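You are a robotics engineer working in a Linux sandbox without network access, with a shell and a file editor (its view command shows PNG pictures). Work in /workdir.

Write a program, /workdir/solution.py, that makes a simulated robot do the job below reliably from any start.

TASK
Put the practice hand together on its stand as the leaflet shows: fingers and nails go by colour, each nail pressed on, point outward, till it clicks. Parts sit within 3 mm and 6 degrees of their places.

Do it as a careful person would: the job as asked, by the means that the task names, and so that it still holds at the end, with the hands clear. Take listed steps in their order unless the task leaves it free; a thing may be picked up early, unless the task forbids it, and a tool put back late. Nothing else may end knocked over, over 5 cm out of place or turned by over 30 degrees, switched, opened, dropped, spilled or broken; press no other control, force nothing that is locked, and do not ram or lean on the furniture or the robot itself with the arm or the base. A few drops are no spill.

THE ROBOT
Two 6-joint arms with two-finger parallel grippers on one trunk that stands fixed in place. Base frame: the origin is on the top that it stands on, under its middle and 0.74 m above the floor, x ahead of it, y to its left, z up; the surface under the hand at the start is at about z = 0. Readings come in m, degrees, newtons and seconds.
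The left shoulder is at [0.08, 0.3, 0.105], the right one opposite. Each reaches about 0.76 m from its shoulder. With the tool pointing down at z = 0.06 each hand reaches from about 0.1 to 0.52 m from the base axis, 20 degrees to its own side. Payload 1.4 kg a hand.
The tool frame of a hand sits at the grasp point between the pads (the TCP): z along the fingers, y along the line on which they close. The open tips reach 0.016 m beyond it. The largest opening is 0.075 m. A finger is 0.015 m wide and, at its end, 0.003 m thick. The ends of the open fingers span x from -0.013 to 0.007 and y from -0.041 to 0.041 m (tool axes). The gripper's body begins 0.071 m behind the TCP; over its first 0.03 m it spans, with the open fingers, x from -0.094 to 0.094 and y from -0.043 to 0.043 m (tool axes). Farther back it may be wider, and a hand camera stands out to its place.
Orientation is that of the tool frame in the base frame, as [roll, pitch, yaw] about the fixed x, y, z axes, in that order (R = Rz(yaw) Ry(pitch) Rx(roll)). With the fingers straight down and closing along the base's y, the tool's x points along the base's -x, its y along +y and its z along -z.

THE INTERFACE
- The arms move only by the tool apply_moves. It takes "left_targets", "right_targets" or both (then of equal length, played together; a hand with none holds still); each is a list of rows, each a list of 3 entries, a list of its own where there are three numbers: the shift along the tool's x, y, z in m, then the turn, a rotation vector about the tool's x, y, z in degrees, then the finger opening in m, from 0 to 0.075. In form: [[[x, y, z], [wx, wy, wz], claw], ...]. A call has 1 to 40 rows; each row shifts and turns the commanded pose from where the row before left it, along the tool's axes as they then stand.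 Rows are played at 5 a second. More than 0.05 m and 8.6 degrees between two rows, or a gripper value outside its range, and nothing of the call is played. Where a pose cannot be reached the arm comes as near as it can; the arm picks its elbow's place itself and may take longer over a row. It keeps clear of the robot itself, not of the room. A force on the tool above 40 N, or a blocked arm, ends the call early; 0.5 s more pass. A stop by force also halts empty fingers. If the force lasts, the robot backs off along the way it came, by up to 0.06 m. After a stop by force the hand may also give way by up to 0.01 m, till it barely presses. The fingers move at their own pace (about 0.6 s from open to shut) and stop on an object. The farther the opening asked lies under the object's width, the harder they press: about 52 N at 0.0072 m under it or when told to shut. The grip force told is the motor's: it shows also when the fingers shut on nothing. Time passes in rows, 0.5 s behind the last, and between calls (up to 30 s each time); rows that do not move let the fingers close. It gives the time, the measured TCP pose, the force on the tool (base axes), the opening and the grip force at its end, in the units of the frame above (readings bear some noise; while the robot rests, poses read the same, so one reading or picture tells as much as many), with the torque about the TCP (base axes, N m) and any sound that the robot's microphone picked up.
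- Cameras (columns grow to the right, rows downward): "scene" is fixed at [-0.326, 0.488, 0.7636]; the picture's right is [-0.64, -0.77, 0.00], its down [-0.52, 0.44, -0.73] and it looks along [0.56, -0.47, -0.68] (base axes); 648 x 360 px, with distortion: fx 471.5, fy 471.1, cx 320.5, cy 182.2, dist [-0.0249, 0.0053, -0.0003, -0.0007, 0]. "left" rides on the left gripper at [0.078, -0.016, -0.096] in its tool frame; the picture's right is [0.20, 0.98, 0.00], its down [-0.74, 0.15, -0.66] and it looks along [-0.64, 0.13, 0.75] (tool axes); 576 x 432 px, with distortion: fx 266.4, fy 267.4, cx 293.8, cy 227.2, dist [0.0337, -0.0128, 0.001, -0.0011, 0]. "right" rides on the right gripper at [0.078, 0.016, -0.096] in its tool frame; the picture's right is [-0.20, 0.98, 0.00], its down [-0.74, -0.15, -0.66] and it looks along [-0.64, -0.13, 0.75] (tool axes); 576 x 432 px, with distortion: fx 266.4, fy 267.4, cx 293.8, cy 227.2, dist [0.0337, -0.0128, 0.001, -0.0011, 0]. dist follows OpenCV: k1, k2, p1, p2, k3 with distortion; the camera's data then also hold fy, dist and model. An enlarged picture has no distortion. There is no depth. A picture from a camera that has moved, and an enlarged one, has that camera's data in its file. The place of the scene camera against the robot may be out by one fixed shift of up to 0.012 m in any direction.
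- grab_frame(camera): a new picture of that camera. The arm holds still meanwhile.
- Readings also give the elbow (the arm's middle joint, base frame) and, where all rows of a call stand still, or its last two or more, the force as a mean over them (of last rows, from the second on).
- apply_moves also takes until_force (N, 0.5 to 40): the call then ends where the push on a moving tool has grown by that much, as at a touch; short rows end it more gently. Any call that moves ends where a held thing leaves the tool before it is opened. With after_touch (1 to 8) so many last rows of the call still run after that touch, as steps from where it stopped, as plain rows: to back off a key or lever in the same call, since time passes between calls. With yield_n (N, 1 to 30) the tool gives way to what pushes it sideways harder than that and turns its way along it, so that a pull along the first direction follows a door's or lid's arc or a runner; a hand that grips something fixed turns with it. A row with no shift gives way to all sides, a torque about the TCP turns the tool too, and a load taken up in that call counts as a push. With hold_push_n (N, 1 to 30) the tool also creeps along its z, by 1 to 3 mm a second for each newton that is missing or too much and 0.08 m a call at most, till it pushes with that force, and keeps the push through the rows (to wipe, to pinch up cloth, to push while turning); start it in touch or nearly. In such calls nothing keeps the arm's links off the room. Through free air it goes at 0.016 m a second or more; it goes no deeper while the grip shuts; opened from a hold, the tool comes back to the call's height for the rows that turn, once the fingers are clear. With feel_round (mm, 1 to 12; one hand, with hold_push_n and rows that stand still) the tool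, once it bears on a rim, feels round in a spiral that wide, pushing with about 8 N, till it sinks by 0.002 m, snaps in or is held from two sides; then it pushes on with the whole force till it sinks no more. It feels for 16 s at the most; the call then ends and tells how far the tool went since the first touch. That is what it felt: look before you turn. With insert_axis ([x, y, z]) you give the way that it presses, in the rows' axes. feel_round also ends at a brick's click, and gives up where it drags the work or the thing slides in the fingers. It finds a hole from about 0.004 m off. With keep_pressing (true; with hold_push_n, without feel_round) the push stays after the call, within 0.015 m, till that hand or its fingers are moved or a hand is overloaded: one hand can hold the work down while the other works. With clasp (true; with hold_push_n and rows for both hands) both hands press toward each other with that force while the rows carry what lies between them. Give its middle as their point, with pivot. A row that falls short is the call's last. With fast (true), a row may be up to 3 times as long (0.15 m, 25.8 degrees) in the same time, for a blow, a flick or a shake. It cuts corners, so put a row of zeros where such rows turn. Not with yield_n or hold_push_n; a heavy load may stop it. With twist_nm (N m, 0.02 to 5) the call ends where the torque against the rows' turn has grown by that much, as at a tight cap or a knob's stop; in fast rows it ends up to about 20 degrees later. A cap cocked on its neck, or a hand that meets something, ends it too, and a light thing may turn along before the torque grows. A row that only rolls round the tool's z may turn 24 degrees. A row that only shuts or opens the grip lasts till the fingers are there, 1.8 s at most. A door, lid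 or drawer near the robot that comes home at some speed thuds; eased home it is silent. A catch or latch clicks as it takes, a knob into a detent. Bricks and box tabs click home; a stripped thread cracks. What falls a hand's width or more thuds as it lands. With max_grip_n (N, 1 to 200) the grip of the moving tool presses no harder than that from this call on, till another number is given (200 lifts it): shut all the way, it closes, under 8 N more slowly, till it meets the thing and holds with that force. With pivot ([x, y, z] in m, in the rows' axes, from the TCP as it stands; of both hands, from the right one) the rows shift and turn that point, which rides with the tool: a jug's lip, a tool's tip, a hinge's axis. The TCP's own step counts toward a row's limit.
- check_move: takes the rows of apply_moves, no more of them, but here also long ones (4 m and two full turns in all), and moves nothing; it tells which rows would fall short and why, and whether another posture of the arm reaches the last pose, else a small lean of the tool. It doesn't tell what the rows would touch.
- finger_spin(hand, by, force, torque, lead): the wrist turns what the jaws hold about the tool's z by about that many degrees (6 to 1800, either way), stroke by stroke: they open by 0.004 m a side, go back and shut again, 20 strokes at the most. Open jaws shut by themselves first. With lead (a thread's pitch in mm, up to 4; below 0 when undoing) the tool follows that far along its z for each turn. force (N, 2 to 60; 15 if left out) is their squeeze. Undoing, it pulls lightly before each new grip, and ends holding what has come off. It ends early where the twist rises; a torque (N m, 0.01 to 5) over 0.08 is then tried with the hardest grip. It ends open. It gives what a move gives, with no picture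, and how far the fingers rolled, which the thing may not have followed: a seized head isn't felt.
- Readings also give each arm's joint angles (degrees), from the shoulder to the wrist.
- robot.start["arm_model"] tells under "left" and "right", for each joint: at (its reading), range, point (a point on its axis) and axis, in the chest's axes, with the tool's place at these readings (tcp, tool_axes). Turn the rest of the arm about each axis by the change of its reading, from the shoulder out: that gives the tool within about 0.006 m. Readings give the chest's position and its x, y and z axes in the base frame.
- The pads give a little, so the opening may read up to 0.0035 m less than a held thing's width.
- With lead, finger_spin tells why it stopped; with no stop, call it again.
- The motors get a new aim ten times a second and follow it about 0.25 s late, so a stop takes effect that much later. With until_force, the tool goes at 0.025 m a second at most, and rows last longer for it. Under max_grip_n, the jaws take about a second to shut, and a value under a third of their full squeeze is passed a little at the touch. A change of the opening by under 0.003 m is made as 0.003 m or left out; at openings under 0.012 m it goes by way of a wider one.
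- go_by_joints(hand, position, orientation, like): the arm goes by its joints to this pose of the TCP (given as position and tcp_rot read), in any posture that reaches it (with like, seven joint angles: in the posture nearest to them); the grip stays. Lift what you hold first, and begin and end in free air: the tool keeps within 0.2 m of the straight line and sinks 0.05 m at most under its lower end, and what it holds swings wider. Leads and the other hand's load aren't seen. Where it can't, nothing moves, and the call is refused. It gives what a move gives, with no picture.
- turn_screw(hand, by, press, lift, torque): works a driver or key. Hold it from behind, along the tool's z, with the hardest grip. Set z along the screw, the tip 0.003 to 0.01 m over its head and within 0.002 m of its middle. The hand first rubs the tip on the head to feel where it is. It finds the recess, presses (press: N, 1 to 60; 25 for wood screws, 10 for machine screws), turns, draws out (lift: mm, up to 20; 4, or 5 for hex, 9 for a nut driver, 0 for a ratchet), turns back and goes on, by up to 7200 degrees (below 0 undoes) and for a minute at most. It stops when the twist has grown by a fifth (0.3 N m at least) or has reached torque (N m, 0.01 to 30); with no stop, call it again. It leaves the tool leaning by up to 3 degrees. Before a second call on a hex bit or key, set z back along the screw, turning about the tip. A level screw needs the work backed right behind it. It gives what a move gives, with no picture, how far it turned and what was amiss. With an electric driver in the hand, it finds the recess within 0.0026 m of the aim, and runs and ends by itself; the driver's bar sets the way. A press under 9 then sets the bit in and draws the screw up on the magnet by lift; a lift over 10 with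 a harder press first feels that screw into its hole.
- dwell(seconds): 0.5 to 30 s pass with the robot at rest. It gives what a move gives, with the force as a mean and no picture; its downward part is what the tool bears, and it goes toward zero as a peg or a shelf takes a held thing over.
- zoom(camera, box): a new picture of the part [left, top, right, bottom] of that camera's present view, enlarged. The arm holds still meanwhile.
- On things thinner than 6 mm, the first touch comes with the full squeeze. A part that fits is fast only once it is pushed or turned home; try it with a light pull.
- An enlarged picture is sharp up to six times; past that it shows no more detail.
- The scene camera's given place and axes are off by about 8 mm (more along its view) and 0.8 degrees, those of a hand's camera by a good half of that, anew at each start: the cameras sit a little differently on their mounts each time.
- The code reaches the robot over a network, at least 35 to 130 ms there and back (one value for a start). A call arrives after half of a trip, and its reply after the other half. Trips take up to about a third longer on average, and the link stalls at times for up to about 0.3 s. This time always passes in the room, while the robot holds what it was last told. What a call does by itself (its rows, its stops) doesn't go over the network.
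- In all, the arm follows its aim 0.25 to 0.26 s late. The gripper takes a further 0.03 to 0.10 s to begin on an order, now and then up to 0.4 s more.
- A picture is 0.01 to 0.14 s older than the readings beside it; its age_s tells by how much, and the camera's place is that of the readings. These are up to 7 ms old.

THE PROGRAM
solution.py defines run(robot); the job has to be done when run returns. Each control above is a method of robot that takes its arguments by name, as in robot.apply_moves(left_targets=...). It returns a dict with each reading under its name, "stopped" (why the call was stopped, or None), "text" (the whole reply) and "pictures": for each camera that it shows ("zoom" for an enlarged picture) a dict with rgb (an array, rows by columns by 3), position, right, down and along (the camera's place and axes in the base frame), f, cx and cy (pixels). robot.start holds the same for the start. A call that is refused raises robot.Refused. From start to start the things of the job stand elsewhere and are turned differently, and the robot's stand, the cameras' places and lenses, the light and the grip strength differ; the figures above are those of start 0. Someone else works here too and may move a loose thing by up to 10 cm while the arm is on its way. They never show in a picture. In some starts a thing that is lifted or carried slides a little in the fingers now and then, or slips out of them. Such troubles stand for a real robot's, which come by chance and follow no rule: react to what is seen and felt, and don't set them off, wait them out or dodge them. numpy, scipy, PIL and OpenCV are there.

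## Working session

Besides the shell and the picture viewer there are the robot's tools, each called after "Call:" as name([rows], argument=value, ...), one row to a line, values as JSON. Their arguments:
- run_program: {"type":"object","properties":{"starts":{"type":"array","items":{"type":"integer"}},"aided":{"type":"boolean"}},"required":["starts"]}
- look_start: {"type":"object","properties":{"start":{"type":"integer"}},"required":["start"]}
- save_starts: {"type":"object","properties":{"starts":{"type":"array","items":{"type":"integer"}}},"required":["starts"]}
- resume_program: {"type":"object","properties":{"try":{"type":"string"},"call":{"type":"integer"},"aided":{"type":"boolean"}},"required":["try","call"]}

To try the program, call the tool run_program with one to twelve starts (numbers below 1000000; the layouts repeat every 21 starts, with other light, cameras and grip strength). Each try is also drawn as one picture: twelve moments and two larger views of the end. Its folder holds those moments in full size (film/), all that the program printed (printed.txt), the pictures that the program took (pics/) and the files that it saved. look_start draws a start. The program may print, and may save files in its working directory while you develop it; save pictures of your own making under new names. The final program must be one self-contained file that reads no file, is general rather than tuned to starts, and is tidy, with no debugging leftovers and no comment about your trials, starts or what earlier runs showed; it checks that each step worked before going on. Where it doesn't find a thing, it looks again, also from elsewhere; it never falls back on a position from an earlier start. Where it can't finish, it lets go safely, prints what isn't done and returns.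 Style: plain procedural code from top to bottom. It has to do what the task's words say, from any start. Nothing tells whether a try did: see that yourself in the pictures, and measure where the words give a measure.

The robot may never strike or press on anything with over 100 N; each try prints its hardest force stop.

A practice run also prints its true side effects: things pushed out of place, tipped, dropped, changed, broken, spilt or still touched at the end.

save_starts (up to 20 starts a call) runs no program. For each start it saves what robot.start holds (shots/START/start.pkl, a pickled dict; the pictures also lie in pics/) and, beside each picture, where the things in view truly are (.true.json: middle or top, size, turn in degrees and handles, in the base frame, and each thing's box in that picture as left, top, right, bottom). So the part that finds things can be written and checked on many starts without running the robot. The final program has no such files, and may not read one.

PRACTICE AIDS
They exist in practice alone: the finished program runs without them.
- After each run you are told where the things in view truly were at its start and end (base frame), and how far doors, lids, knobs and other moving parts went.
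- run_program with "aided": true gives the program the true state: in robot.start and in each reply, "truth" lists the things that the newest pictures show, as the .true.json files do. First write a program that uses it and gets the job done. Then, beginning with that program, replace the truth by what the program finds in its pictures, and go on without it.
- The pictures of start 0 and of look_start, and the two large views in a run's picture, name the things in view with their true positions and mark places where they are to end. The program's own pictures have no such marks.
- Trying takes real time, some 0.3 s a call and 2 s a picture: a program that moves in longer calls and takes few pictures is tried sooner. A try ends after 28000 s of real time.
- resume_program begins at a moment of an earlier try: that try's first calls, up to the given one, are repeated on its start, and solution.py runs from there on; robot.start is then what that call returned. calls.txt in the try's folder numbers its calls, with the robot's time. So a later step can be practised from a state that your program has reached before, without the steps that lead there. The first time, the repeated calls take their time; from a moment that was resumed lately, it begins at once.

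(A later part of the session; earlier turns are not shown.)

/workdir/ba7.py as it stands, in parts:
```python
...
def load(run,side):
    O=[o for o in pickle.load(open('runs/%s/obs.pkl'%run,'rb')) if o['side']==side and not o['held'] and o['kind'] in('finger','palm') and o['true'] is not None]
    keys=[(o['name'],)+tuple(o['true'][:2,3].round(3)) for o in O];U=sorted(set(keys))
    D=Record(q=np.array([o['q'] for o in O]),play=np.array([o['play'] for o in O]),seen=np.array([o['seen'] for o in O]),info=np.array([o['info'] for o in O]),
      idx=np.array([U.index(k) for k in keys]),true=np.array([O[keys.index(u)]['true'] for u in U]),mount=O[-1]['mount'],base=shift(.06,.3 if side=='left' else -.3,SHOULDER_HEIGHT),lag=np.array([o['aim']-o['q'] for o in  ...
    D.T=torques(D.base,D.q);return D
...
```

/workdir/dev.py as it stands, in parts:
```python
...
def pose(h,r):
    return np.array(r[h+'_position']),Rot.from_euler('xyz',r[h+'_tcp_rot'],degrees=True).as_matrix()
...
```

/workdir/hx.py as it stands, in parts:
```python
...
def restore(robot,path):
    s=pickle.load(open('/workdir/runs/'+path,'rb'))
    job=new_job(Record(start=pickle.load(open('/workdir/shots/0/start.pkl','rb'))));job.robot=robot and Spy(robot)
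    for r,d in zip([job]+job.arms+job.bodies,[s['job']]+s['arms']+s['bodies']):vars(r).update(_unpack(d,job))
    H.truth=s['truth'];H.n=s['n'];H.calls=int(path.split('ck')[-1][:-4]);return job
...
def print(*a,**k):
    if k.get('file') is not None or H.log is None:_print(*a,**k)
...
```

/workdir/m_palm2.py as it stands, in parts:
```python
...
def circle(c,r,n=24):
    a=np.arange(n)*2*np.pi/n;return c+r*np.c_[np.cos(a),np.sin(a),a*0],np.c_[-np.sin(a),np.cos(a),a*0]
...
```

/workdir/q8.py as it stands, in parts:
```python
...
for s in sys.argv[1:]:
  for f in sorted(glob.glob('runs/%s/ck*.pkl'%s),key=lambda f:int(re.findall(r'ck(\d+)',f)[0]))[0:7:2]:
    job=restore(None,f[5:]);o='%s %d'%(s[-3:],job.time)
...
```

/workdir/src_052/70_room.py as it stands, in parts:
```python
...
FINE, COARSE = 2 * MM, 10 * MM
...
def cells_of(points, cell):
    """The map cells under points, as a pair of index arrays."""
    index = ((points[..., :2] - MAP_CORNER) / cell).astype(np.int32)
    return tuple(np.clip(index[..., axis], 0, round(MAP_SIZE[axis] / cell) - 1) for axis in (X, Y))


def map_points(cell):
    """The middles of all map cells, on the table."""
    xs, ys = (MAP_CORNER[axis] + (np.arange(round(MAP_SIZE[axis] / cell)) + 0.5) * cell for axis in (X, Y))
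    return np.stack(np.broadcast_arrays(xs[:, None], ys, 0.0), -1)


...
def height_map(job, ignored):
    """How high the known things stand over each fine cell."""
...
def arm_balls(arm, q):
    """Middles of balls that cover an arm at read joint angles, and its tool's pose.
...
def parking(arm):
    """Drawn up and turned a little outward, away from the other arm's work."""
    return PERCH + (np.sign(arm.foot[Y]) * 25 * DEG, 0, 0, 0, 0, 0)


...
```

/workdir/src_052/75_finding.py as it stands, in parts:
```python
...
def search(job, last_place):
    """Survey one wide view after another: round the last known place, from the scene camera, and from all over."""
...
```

```bash
cd /workdir && cat > q11.py <<'E'
from hx import *
import builtins,glob,re
tiles=[];seen=set()
for d in sorted(glob.glob('runs/052_*')+glob.glob('runs/049_*')+glob.glob('runs/043_*'),reverse=True):
    s=int(d.split('start')[1]);L=s%21
    cks=sorted(glob.glob(d+'/ck*.pkl'),key=lambda f:int(re.search(r'ck(\d+)',f).group(1)))
    if L in seen or not cks:continue
    try:job=restore(None,cks[0][5:])
    except Exception as e:builtins.print(d,e);continue
    seen.add(L)
    h=height_map(job,())
    im=np.zeros(job.table.shape+(3,),np.uint8);im[job.table]=(60,140,60);im[job.known,0]=160;im[h>0]=255;im[h>.1]=(0,0,255)
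    for a in job.arms:
        for b in arm_balls(a,parking(a))[0]:
            r,c=cells_of(b,FINE);cv2.circle(im,(int(c),int(r)),25,(0,200,255),1)
    im=np.ascontiguousarray(im[::-1,::-1]);cv2.putText(im,'%d L%d'%(s,L),(10,50),0,1.6,(255,255,255),3)
    P=map_points(FINE)[job.table];m=(P[:,0]>.15)&(P[:,0]<.45)
    builtins.print(L,s,'table y',P[m,1].min().round(3),P[m,1].max().round(3),'x',P[:,0].min().round(2),P[:,0].max().round(2),'leaflet',(job.leaflet.pose[:2,3]*1000))
    tiles.append((L,cv2.resize(im,None,fx=.35,fy=.35,interpolation=cv2.INTER_AREA)))
tiles=[t for _,t in sorted(tiles,key=lambda t:t[0])]
while len(tiles)%6:tiles.append(0*tiles[0])
cv2.imwrite('v/a.png',np.vstack([np.hstack(tiles[i:i+6]) for i in range(0,len(tiles),6)]))
E
python3 q11.py | sort -n
```

```text
0 504 table y -0.575 0.645 x -0.07 0.85 leaflet [624.4 219.3]
1 505 table y -0.655 0.365 x -0.18 0.96 leaflet [ 582.3 -342.8]
2 506 table y -0.441 0.401 x -0.15 0.96 leaflet [ 446.6 -352.1]
3 465 table y -0.757 0.499 x -0.08 0.77 leaflet [605.    2.1]
4 466 table y -0.455 0.409 x -0.14 0.96 leaflet [ 550.9 -259. ]
5 467 table y -0.897 0.797 x -0.14 0.96 leaflet [559.7 115.7]
6 510 table y -0.479 0.395 x -0.16 0.96 leaflet [ 458.1 -333.7]
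7 490 table y -0.625 0.465 x -0.15 0.96 leaflet [ 592.7 -330.9]
8 512 table y -0.749 0.797 x -0.07 0.77 leaflet [626.  270.5]
9 492 table y -0.583 0.797 x -0.27 0.96 leaflet [621.8  -0.4]
10 472 table y -0.569 0.781 x -0.09 0.84 leaflet [652.8 165. ]
11 494 table y -0.729 0.797 x -0.15 0.82 leaflet [655.9 131.7]
12 474 table y -0.817 0.513 x -0.07 0.86 leaflet [609.4 -61.4]
13 475 table y -0.855 0.531 x -0.3 0.96 leaflet [478.7  37. ]
14 518 table y -0.687 0.413 x -0.2 0.96 leaflet [ 535.7 -318.3]
15 519 table y -0.557 0.391 x -0.08 0.96 leaflet [ 514.3 -320.9]
16 520 table y -0.479 0.367 x -0.15 0.96 leaflet [ 515.8 -347.6]
17 479 table y -0.825 0.571 x -0.3 0.96 leaflet [556.8  59.6]
18 480 table y -0.757 0.545 x -0.07 0.84 leaflet [588.5 -53. ]
19 481 table y -0.847 0.797 x -0.08 0.86 leaflet [599.3  40.3]
20 482 table y -0.697 0.651 x -0.1 0.86 leaflet [598.  -38.7]
```

View /workdir/v/a.png

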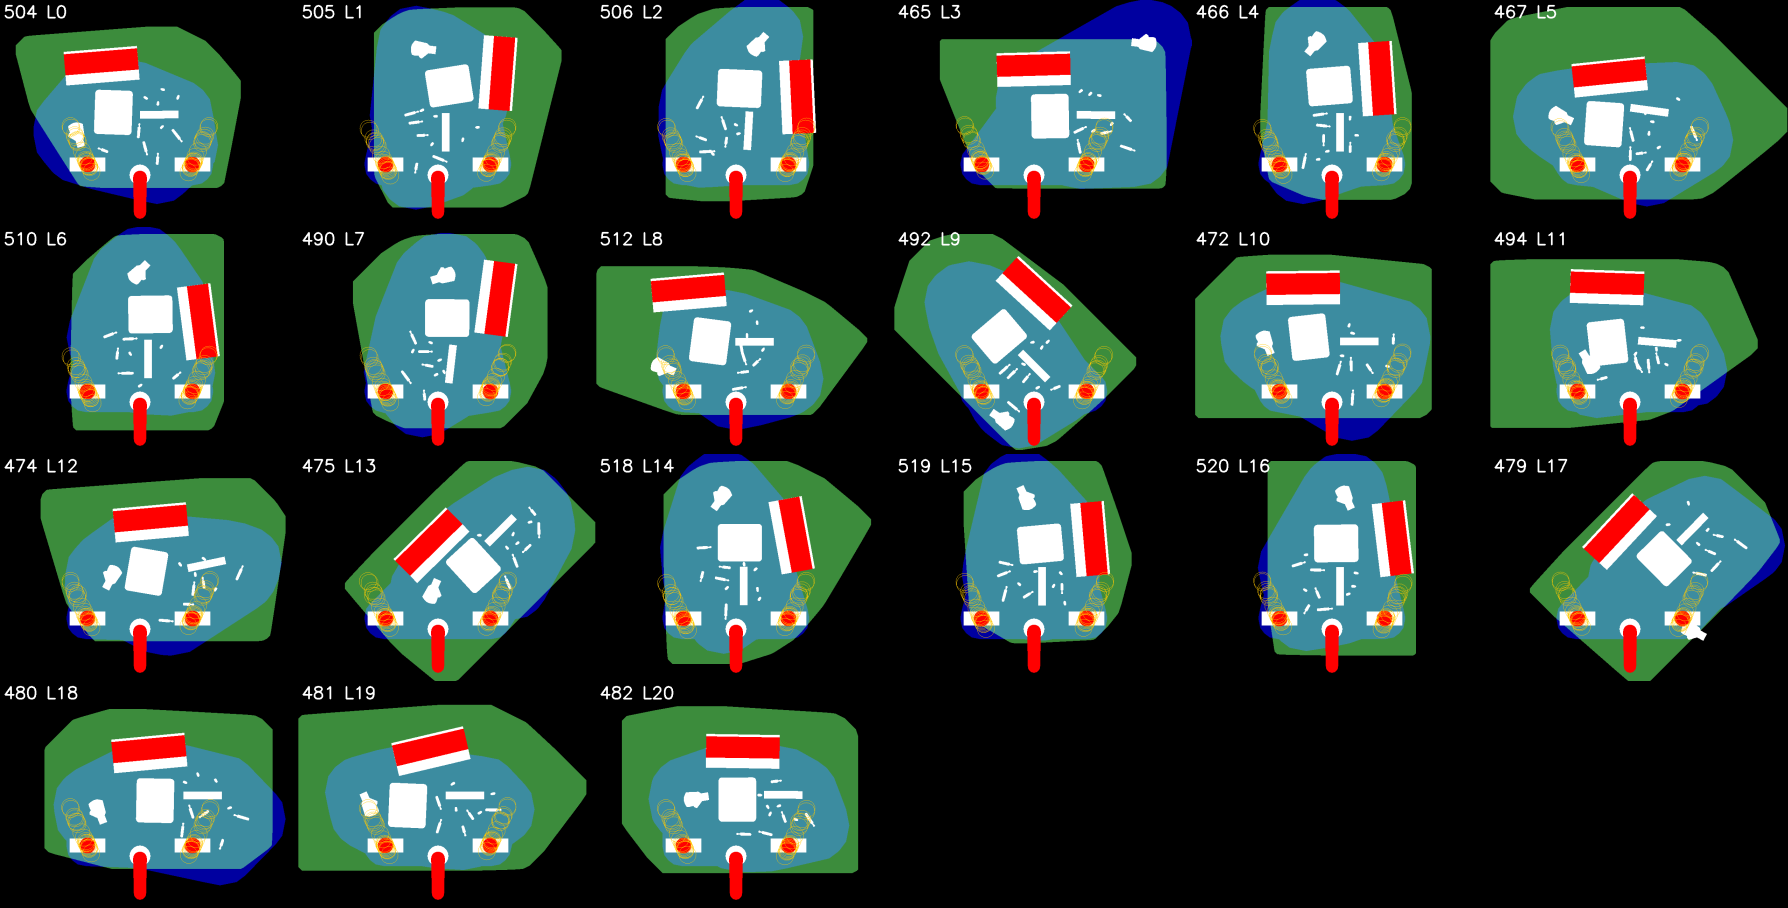

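```bash
cd /workdir && ls shots | tr '\n' ' '; python3 - <<'E'
import pickle,cv2,numpy as np,os
T=[]
for s in (2,4,6,16,13,17,9,3,7):
    d=pickle.load(open(f'shots/{s}/start.pkl','rb'))
    im=d['pictures']['scene']['rgb'][:,:,::-1].copy();cv2.putText(im,str(s),(10,30),0,1,(0,0,255),2);T.append(im)
    print(s,d['left_position'],d['right_position'],d['pictures']['scene']['position'])
cv2.imwrite('v/a.png',np.vstack([np.hstack(T[i:i+3]) for i in (0,3,6)]))
E
```

```text
0 1 10 108 11 12 13 130 14 15 152 16 17 174 18 19 196 2 20 21 218 22 23 240 262 284 3 306 328 350 372 394 4 41 416 42 438 5 6 64 7 8 86 9 2 [0.3975, 0.2958, 0.1159] [0.3877, -0.2203, 0.121] [-0.301   0.301   0.6662]
4 [0.3955, 0.2956, 0.1239] [0.3801, -0.4094, 0.129] [1.1384 0.33   0.6405]
6 [0.3938, 0.2957, 0.1163] [0.3882, -0.2212, 0.1214] [0.8881 0.4644 0.8426]
16 [0.3978, 0.2959, 0.1163] [0.3862, -0.2216, 0.1223] [-0.2438  0.2421  0.7276]
13 [0.3047, 0.2977, 0.128] [0.1878, -0.6283, 0.1189] [ 0.5771 -1.0743  0.7256]
17 [0.3057, 0.2961, 0.1245] [0.1879, -0.6278, 0.1185] [ 0.3267 -0.9639  0.8441]
9 [0.3967, 0.2959, 0.1273] [0.3055, -0.2962, 0.1256] [-1.0653 -0.097   1.0392]
3 [0.3974, 0.2956, 0.1141] [0.3974, -0.2962, 0.1206] [-0.156   0.6108  1.1057]
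7 [0.395, 0.2959, 0.1183] [0.3881, -0.2197, 0.1316] [1.1363 0.085  0.6969]
```

View /workdir/v/a.png

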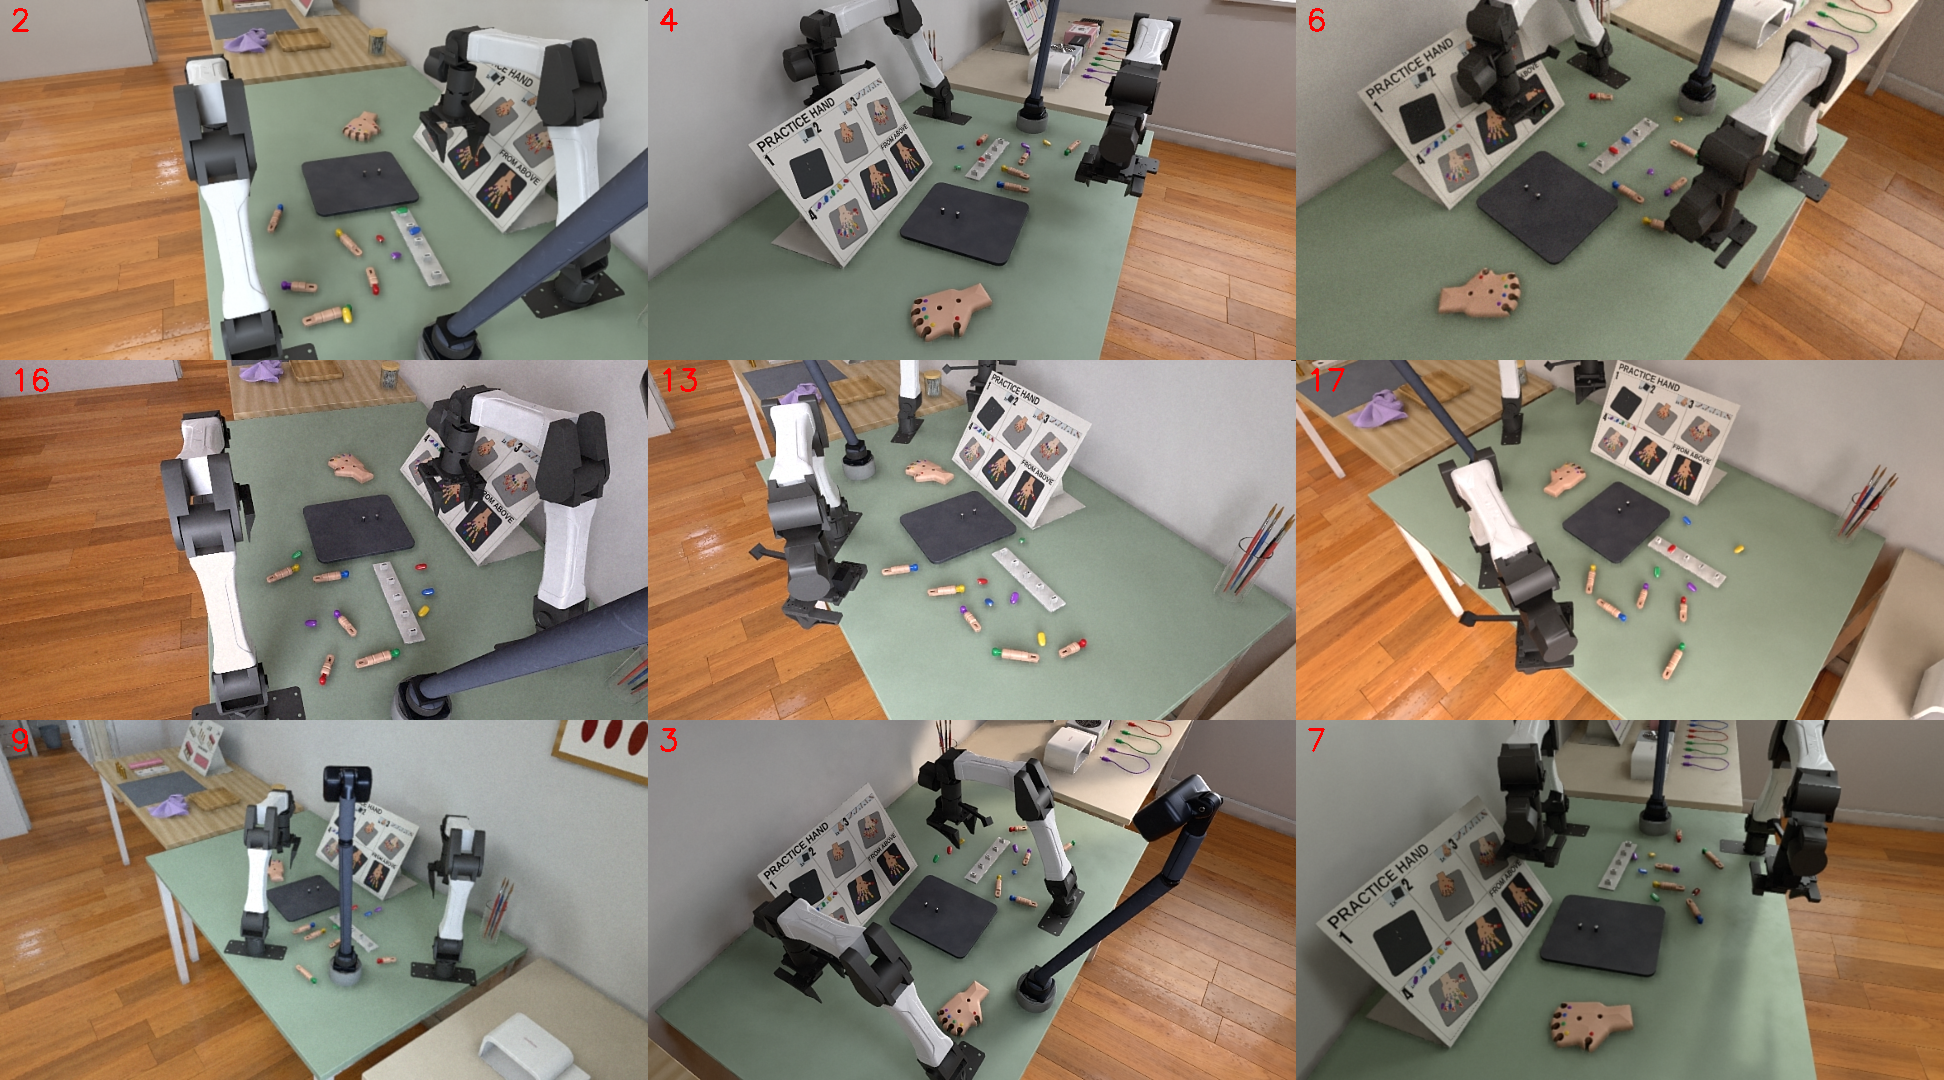

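```bash
cd /workdir && grep -n "def leaflet_shape" -A16 src/20*.py; ls runs/052_start506/*.pkl; grep -v "^\[[0-9]*\] fit" runs/052_start506/log.txt | sed -n '314,345p;440,456p;474,482p;630,650p' | cut -c1-200
```

```text
92:def leaflet_shape():
93-    """A card that leans back on a foot, with its print toward -y."""
94-    card = [(x, y, z) for x in (-210, 210) for y, z in ((-96.5, 0), (96.5, 0), (54.5, 261.5), (58, 265))]
95-
96-    def printed(panels, points):
97-        flat = (np.c_[np.ones(len(points)), points[:, :2]] @ PANELS[list(panels)]).reshape(-1, 2)
98-        return carry(shift(0, -96.5) @ spin(X, 60 * DEG), np.pad(flat, ((0, 0), (0, 1))))
99-
100-    return shape([card], [mark(printed([k], border(1, 1, 0)), "dark", 24, 1.5) for k in range(6)],
101-                 [("dark", 1, printed((0, 4, 5), border(0.85, 0.85, 0, (-0.9, 0.9)))),
102-                  ("dark", -1, printed(range(6), border(1.2, 1.15, 0, (-0.6, 0.6))))])
103-
104-
105-def trunk_shape():
106-    """The robot's post, which leans back from its foot, and the foot and plate of each arm."""
107-    post = [prism(ring(0, 0, 0, 60), 0, 80), np.vstack([ring(10, 0, 0, 40), ring(-215, 0, 900, 35)])]
108-    feet = [prism(ring(60, y, 0, 45), 0, 110) for y in (-300, 300)]
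runs/052_start506/ck1057.pkl
runs/052_start506/ck1071.pkl
runs/052_start506/ck1075.pkl
runs/052_start506/ck1099.pkl
runs/052_start506/ck1207.pkl
runs/052_start506/ck1208.pkl
runs/052_start506/ck1220.pkl
runs/052_start506/ck1221.pkl
runs/052_start506/ck191.pkl
runs/052_start506/ck227.pkl
runs/052_start506/ck271.pkl
runs/052_start506/ck311.pkl
runs/052_start506/ck350.pkl
runs/052_start506/ck399.pkl
runs/052_start506/ck511.pkl
runs/052_start506/ck580.pkl
runs/052_start506/ck627.pkl
runs/052_start506/ck65.pkl
runs/052_start506/ck760.pkl
[1170] SETBACK the purple finger is not where it was
[1177] examine purple finger False 0.00 lead 0.10 [534.  -15.4  12.3 -35.4   0.5  -0.3] T [502. -78. 100.] yaw -159 tilt 73
[1177] guessed 184 None
[1181] examine purple finger False 0.03 lead 0.02 [502.3 -43.1  13.2 -29.1  20.9  -3.1] T [527.  32. 121.] yaw -131 tilt 24
[1181] guessed 185 m0.16 n10
[1191] examine purple finger False 0.06 lead 0.02 [572.   -5.8  13.8  36.6  -2.8  -2.5] T [ 561. -105.   93.] yaw 30 tilt 27
[1191] guessed 186 m0.21 n10
[1197] examine purple finger False 0.05 lead 0.03 [571.9  -6.6  13.4  35.9  -2.3  -1.7] T [451.  21.  63.] yaw -53 tilt 34
[1197] guessed 187 None
[1202] examine palm True 0.70 lead 0.74 [500.3 -60.3  11.9  -2.3   0.1  -0.2] T [493. -65.  23.] yaw -2 tilt 0
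[1202] guessed 188 m1.00 n112
[1205] examine purple finger False 0.15 lead 0.06 [586.   75.8  13.6  55.9   2.5   1.8] T [545. -38. 141.] yaw 36 tilt 37
[1205] guessed 189 m0.27 n10
[1214] examine purple finger False 0.09 lead 0.09 [585.9  76.1  13.3  55.7   2.2   1.3] T [502.  71. 108.] yaw -152 tilt 36
[1214] guessed 190 m0.05 n5
[1221] examine purple finger False 0.14 lead 0.07 [ 534.1   71.2   11.5 -143.3   -6.     0. ] T [496.  24.  70.] yaw -48 tilt 6
[1221] guessed 191 m0.00 n0
[1226] examine purple finger False 0.10 lead 0.05 [ 535.1   70.8   12.  -142.5   10.4   -5.5] T [585. -44.  73.] yaw 4 tilt 28
[1226] guessed 192 m0.23 n15
[1233] glimpse purple finger 0.62 False None [523.8 -28.6  12.   74.2   0.    0. ]
[1233] survey 193 right 0 0 0 1 0 2 1 1 109 0
[1233] survey 194 scene 0 0 1 1 0 2 2 1 109 0
[1240] glimpse purple finger 0.74 False 0.16 11 [ 581.4  114.6    0.2 -132.6   -0.3   -0.1]
[1240] survey 195 right 0 0 1 1 0 2 1 1 138 0
[1244] examine purple finger False 0.04 lead 0.02 [ 583.9  113.7    1.4 -127.2    6.6   -2.1] T [556. 119. 108.] yaw -153 tilt 49
[1244] guessed 196 m0.15 n13
[1253] examine purple finger False 0.05 lead 0.03 [689.3 221.9  -0.    9.3  -1.    1. ] T [608.  51. 104.] yaw 39 tilt 54
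[1253] guessed 197 m0.29 n17
[1262] examine purple finger False 0.06 lead 0.01 [654.2 173.4  -4.2 -96.4 -16.4   2.1] T [575. 173.  42.] yaw -96 tilt 37
[1262] guessed 198 m0.25 n9
[1272] examine purple finger False 0.08 lead 0.08 [740.4 344.9   2.2 -92.8   9.8  -7.2] T [667.  44.  67.] yaw 19 tilt 48
[1272] guessed 199 m0.31 n17
[1527] examine purple finger False 0.13 lead 0.08 [ 435.8   60.3   11.5 -151.1    6.2   -0.2] T [386.  67. 109.] yaw -140 tilt 38
[1527] guessed 232 m0.20 n15
[1534] TEXT stops so far: 1
[1534] examine purple finger False 0.22 lead 0.11 [515.5  13.8  14.8  -3.5   9.2   1.7] T [463. -16. 112.] yaw -13 tilt 18
[1534] guessed 233 m0.14 n10
[1539] TEXT stops so far: 1
[1543] TEXT stops so far: 1
[1543] examine purple finger False 0.14 lead 0.09 [513.7  21.   12.6  -9.2   8.5  -3. ] T [417.  14.  65.] yaw -32 tilt 26
[1543] guessed 234 m0.19 n12
[1543] glimpse purple finger 0.34 False 1.00 19 [375.  -39.4  -0.3 -23.6  -0.3  -0. ]
[1543] survey 235 scene 0 0 1 1 0 1 1 1 55 0
[1552] TEXT stops so far: 1
[1552] glimpse purple finger 0.64 False 0.41 9 [112.6 275.4   0.3  73.9   0.1   0.2]
[1552] survey 236 right 0 0 1 1 0 1 1 1 291 1
[1552] SETBACK neither hand can look there
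[1552] SETBACK neither hand can look there
[1552] SETBACK neither hand can look there
[1552] SETBACK neither hand can look there
[1552] FAILED purple nail TRUE off [-3.9 -7.5 19.8  0. ] tilt 17
[1552] deliver [ -0.9 -10.8  13.4  88.6  -0.9 127.5] seat inf rest 7.8 [123.  77. -24.   0.]
[1566] TEXT stops so far: 1
[1568] TEXT stops so far: 1
[1569] TEXT stops so far: 1
[1570] TEXT stops so far: 1
[1571] TEXT stops so far: 1
[1572] TEXT stops so far: 1
[1742] TEXT stops so far: 1
[1743] TEXT stops so far: 1
[1746] TEXT stops so far: 1
[1747] TEXT stops so far: 1
[1747]  force 3 [-0.1  1.1 -3.6]
[1748] TEXT stops so far: 1
[1748]  force 6 [ 0.5  2.8 -7.4]
[1749] TEXT stops so far: 1
[1750] TEXT stops so far: 1
[1750] set in 0 0 [-1.1 -1.2  4.4 -3.8  0.1 -0.4] TRUE off [-0.4  0.4  0.5 -1.2] tilt 2
[1751] TEXT stops so far: 1
[1752] TEXT stops so far: 1
[1753] TEXT stops so far: 1
[1753] review blue finger [-1.  -1.   3.7 -2.8  0.3 -0.7] TRUE off [-0.2 -0.6 -0.5 -1.2] tilt 0
[1753] advance blue finger [-0.4 -0.4  0.  -0.  -0.  -0.5] seated True clicked False T [526.  31.  20.] yaw -16 tilt 0
[1753] DONE blue finger TRUE off [-0.2 -0.6 -0.5 -1.2] tilt 0
[1753] CHECKPOINT 1207
[1759] TEXT stops so far: 1
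[1759] SETBACK neither hand can look there
[1759] SETBACK neither hand can look there
[1759] SETBACK neither hand can look there
```

```bash
cd /workdir && sed -n 1,75p src/20*.py; sed -n 140,200p src/20*.py; cat ed.py pre.sh st.sh
```

```text
# ---------------------------------------------------------------- shapes
# Sizes in this section are in mm. A shape has solids, for sight lines and clearance; marks, which
# are convex outlines that show in a picture as a step of a known tone; and probes, which are groups
# of points at which a sort of surface has to show (1) or must not show (-1).

COLOURS = ("red", "yellow", "green", "blue", "purple")
TONES = {"red": (2, -1, -1), "yellow": (1, 1, -2), "green": (-3, 2, 1), "blue": (-1, 0, 1),
         "purple": (1, -2, 1), "skin": (3, -1, -2), "dark": (-1, -1, -1), "bright": (1, 1, 1)}

PLATE_TOP = 12
PIN_TOP = 29
HOLDER_TOP = 5
POST_TOP = 20
PIN_MIDDLE = (8.5, -40.0)
HOLES = (-19.1, 19.1)
PALM_TOP = 21.1
WRIST_WIDTH = 47.9
DOTS = {"red": (-33.14, -1.46, 20.35), "yellow": (-26.42, 42.51, 20.1), "green": (-8.06, 47.89, 21.9),
        "blue": (10.03, 45.22, 21.9), "purple": (26.14, 35.76, 20.65)}
SOCKETS = {"red": (-45.2, 4.97, 62.2), "yellow": (-31.77, 55.55, 22.2), "green": (-9.13, 61.6, 4.5),
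           "blue": (13.03, 58.64, -12.8), "purple": (33.43, 47.48, -32.0)}
PALM_PINCHES = ((0, -62, 0, 45), (-21.4, 62.5, 13, 14), (2.3, 64, -4, 14), (24.7, 56.5, -22, 14),
                (-40.5, 53, 12, 5), (40.3, 45, -18, 4), (-50, -0.5, 52, 5), (-43.5, 14.5, 62, 6))
SOCKET_RADIUS = 6.9
SOCKET_MOUTH = 9.6
SLOT_PLACES = {"red": 46.0, "yellow": 66.1, "green": 75.3, "blue": 68.25, "purple": 52.0}
FINGER_WIDTHS = {"red": 17.8, "yellow": 17.3, "green": 17.3, "blue": 17.15, "purple": 16.4}
BED_TOP = 9.15
NAIL_TOP = 6.3
TAB_MIDDLE = -3.5
TAB_DEPTH = 5.8
TAB_WIDTH = 3
# The leaflet's panels: the middle of each, and its half sides.
PANELS = np.array([[(-134.3, 191.3), (41.6, -8.4), (13.1, 38.8)], [(-0.4, 188.1), (39, -7.7), (12.4, 36.4)],
                   [(133.7, 191), (42.3, -8.3), (12.8, 39.1)], [(-134.4, 58.8), (41.9, -8.3), (12.9, 38.9)],
                   [(-0.3, 71.1), (47.8, -9.2), (15.2, 45.3)], [(134, 64.5), (44.4, 0), (0, 52.3)]])


def mark(corners, sort, count, noise=0.1, keep=None):
    return Record(corners=np.asarray(corners, float) * MM, sort=sort, tone=unit(np.array(TONES[sort], float)),
                  count=count, noise=noise * MM, keep=keep)


def border(half_x, half_y, z, shares=(-0.85, -0.3, 0.3, 0.85)):
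    """Points along the sides of a level rectangle."""
    shares = np.array(shares)
    return np.vstack([box(half_x * shares, (-half_y, half_y), (z,)), box((-half_x, half_x), half_y * shares, (z,))])


def shape(solids, marks, probes=()):
    parts = [np.asarray(part, float) * MM for part in solids]
    corners = np.vstack(parts)
    size = length(np.ptp(corners, axis=0))
    filled = np.vstack([start + share * (part - start) for part in parts for start in part[::max(len(part) // 6, 1)]
                        for share in (0.25, 0.5, 0.75, 1)])
    filled = filled[np.argsort(filled[:, Z], kind="stable")]
    spaced = np.unique(np.round(filled / (size / 9)), axis=0, return_index=True)[1]
    probes = [Record(sort=sort, sign=sign, points=np.asarray(points, float) * MM) for sort, sign, points in probes]
    return Record(solids=[solid(part) for part in solids], parts=parts, marks=marks, probes=probes,
                  corners=corners[ConvexHull(corners).vertices], points=filled[spaced])


def middle_of(body):
    return (body.shape.corners.min(0) + body.shape.corners.max(0)) / 2


def radius_of(body):
    return length(body.shape.corners - middle_of(body)).max()


def stand_shape():
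    rim = np.vstack([ring(x, y, 0, 20) for x in (-87.5, 87.5) for y in (-106.5, 106.5)])
    plate = prism(rim, 0, PLATE_TOP - 0.5)
    x, y = PIN_MIDDLE
    rounded, flat = (2.2, 1, 0.2, 0, 0.33, 1.3, 2.95, 4.85), (1.8, 1.15, 0.4, 0, 0, 0, 0.13, 2.05)
    body = finger_section(16, FINGER_WIDTHS[colour], 15.35, rounded) + finger_section(slot - 10.5, 16.9, 15.35, rounded)
    nose = ((-10.5, 16.05), (3, 16.1), (7, 15.05), (9.5, 12.5), (11.1, 5.65))
    tip = [corner for y, width in nose for corner in finger_section(slot + y, width, BED_TOP, flat)]
    solids = [ball, neck, body, tip]
    marks = [mark(ball, colour, 32, 0.15, lambda at: at[:, Y] < 3.5 * MM),
             mark(body, "skin", 40, 0.25, lambda at: np.abs(at[:, Y] / MM - (slot + 5.5) / 2) < (slot - 30) / 2),
             mark(tip, "skin", 40, 0.15, lambda at: at[:, Y] > (slot - 9) * MM)]
    coloured, skin = [ring(0, 0, 8, 3, 5), (0, 9, 6)], [box((-4, 4), np.linspace(22, slot - 12, 3), (8,))]
    beside = [box((-17, 17), np.linspace(18, slot + 5, 4), (7,)), box((-4, 4), (-12, slot + 21), (6,))]
    if nail_pose is None:
        marks.append(mark(box((-1.95, 1.95), (slot - 4.75, slot + 4.75), (BED_TOP - 0.3,)), "dark", 28))
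        skin.append(box((-5, 5), (slot + 5,), (6,)))
    else:
        solids.append(carry(nail_pose, nail_shell(9, 7) * MM) / MM)
        marks.append(mark(carry(nail_pose, nail_shell(19, 13) * MM) / MM, colour, 72, 0.2))
        coloured.append(box((-3, 3), (slot, slot + 8), (12,)))
    return shape(solids, marks, [(colour, 1, np.vstack(coloured)), ("skin", 1, np.vstack(skin)), ("skin", -1, np.vstack(beside))])


def nail_shell(steps, arcs):
    """Points on a nail's shell. The origin is the middle of its rim, with y toward the point."""
    stations = (0, 0.04, 0.12, 0.3, 0.55, 0.75, 0.9, 1)
    half_widths = (2.32, 5.04, 6.94, 7.65, 7.67, 7.01, 5.47, 2.65)
    heights = (2.7, 4.91, 5.96, 6.37, 6.06, 5.73, 4.97, 2.97)
    along = (1 - np.cos(np.linspace(0, np.pi, steps)))[:, None] / 2
    around = np.linspace(-np.pi / 2, np.pi / 2, arcs)
    x = PchipInterpolator(stations, half_widths)(along) * np.sin(around)
    z = PchipInterpolator(stations, heights)(along) * np.abs(np.cos(around)) ** 0.65
    return np.stack(np.broadcast_arrays(x, 27.7 * (along - 0.5), z), -1).reshape(-1, 3)


def nail_shape(colour):
    tab = box((-TAB_WIDTH / 2, TAB_WIDTH / 2), (TAB_MIDDLE - 4.2, TAB_MIDDLE + 4.2), (-TAB_DEPTH, 2))
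    return shape([nail_shell(9, 7), tab], [mark(nail_shell(19, 13), colour, 72, 0.12)],
                 [(colour, 1, np.vstack([ring(0, 0, 3, 1, 10) * (size, 2.1 * size, 1) for size in (2.5, 5)])),
                  (colour, -1, np.vstack([ring(0, 0, 3, 1, 12) * (size, size + 6.5, 1) for size in (11, 16)]))])


def seat_on_stand():
    return shift(PIN_MIDDLE[X] * MM, PIN_MIDDLE[Y] * MM, PLATE_TOP * MM)


def seat_on_palm(colour):
    x, y, angle = SOCKETS[colour]
    return shift(x * MM, y * MM) @ spin(Z, angle * DEG)


def seat_on_finger(colour):
    return shift(0, (SLOT_PLACES[colour] - TAB_MIDDLE) * MM, BED_TOP * MM)


# A jaw's outline in the tool frame, as x, distance from its inner face, and z: down the outer
# edge on the camera's side, round the tip, and back up the slanted edge.
JAW_OUTLINE = np.array([(7.77, 15.38, -34), (7.48, 10.52, -22), (7.24, 7.13, -13.25), (6.93, 5.52, -3),
                        (7.07, 2.33, 13.96), (6, 0, 14.47), (-5.2, -0.19, 13.74), (-26.9, 0.54, -11),
                        (-48.35, 2.11, -35)])
JAW_SLICES = ((14.3, -5, 2.3), (-3, -20, 5.5), (-13, -29, 7.2), (-34, -48, 15.4), (-71, -80, 24))
JAW_FRONT = 7.2
TIP = np.array([0, 0, 15.5]) * MM
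WIDE_OPEN = 0.075
def sub(name,*pairs):
    import glob
    p=name if '/' in name or name.endswith('.py') else glob.glob('/workdir/src/%s*.py'%name)[0]
    s=open(p).read()
    for a,b in zip(pairs[::2],pairs[1::2]):
        assert a in s,(p,a);s=s.replace(a,b)
    open(p,'w').write(s)
#!/bin/bash
# pre.sh run start from to [width]
grep -av "guessed\|renewed\|glimpse\|survey\| force \|stops so\|CHECK\|peek${6:+\|$6}" runs/$1_start$2/log.txt | awk -F'[][]' -v a=$3 -v b=$4 '$2>=a && $2<=b' | sed 's/seated False clicked False//; s/advance \([a-z ]*\) \[.*\] *T/adv T/; s/  */ /g; s/\[ /[/g; s/ \]/]/g; s/\(\.[0-9][0-9]\)[0-9]*/\1/g; s/\(fit [0-9]*\) [a-z]* \([a-z ]* m[^ ]* n[^ ]* s[^ ]*\).*/\1 \2/; s/; the commanded.*//; s/STOPPED stopped in//' | cut -c1-${5:-120} | uniq
#!/bin/bash
# st.sh run : setbacks and outcome per start
for d in runs/$1_start*; do echo "== ${d##*start} $(grep -a 'END calls' $d/log.txt | cut -c1-30)"; grep -a "SETBACK\|FAILED\|EXC" $d/log.txt | sed 's/^\[[0-9]*\] //; s/ TRUE.*//; s/SETBACK //; s/the //g' | cut -c1-60 | sort | uniq -c | sort -rn | awk '{$1=$1; printf "%s; ", $0}'; echo; grep -a "review.*nail" $d/log.txt | grep -a TRUE | awk '{c=$3; t[c]=$NF} END{for(k in t)printf "%s t%s ",k,t[k]; print ""}'; done
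```

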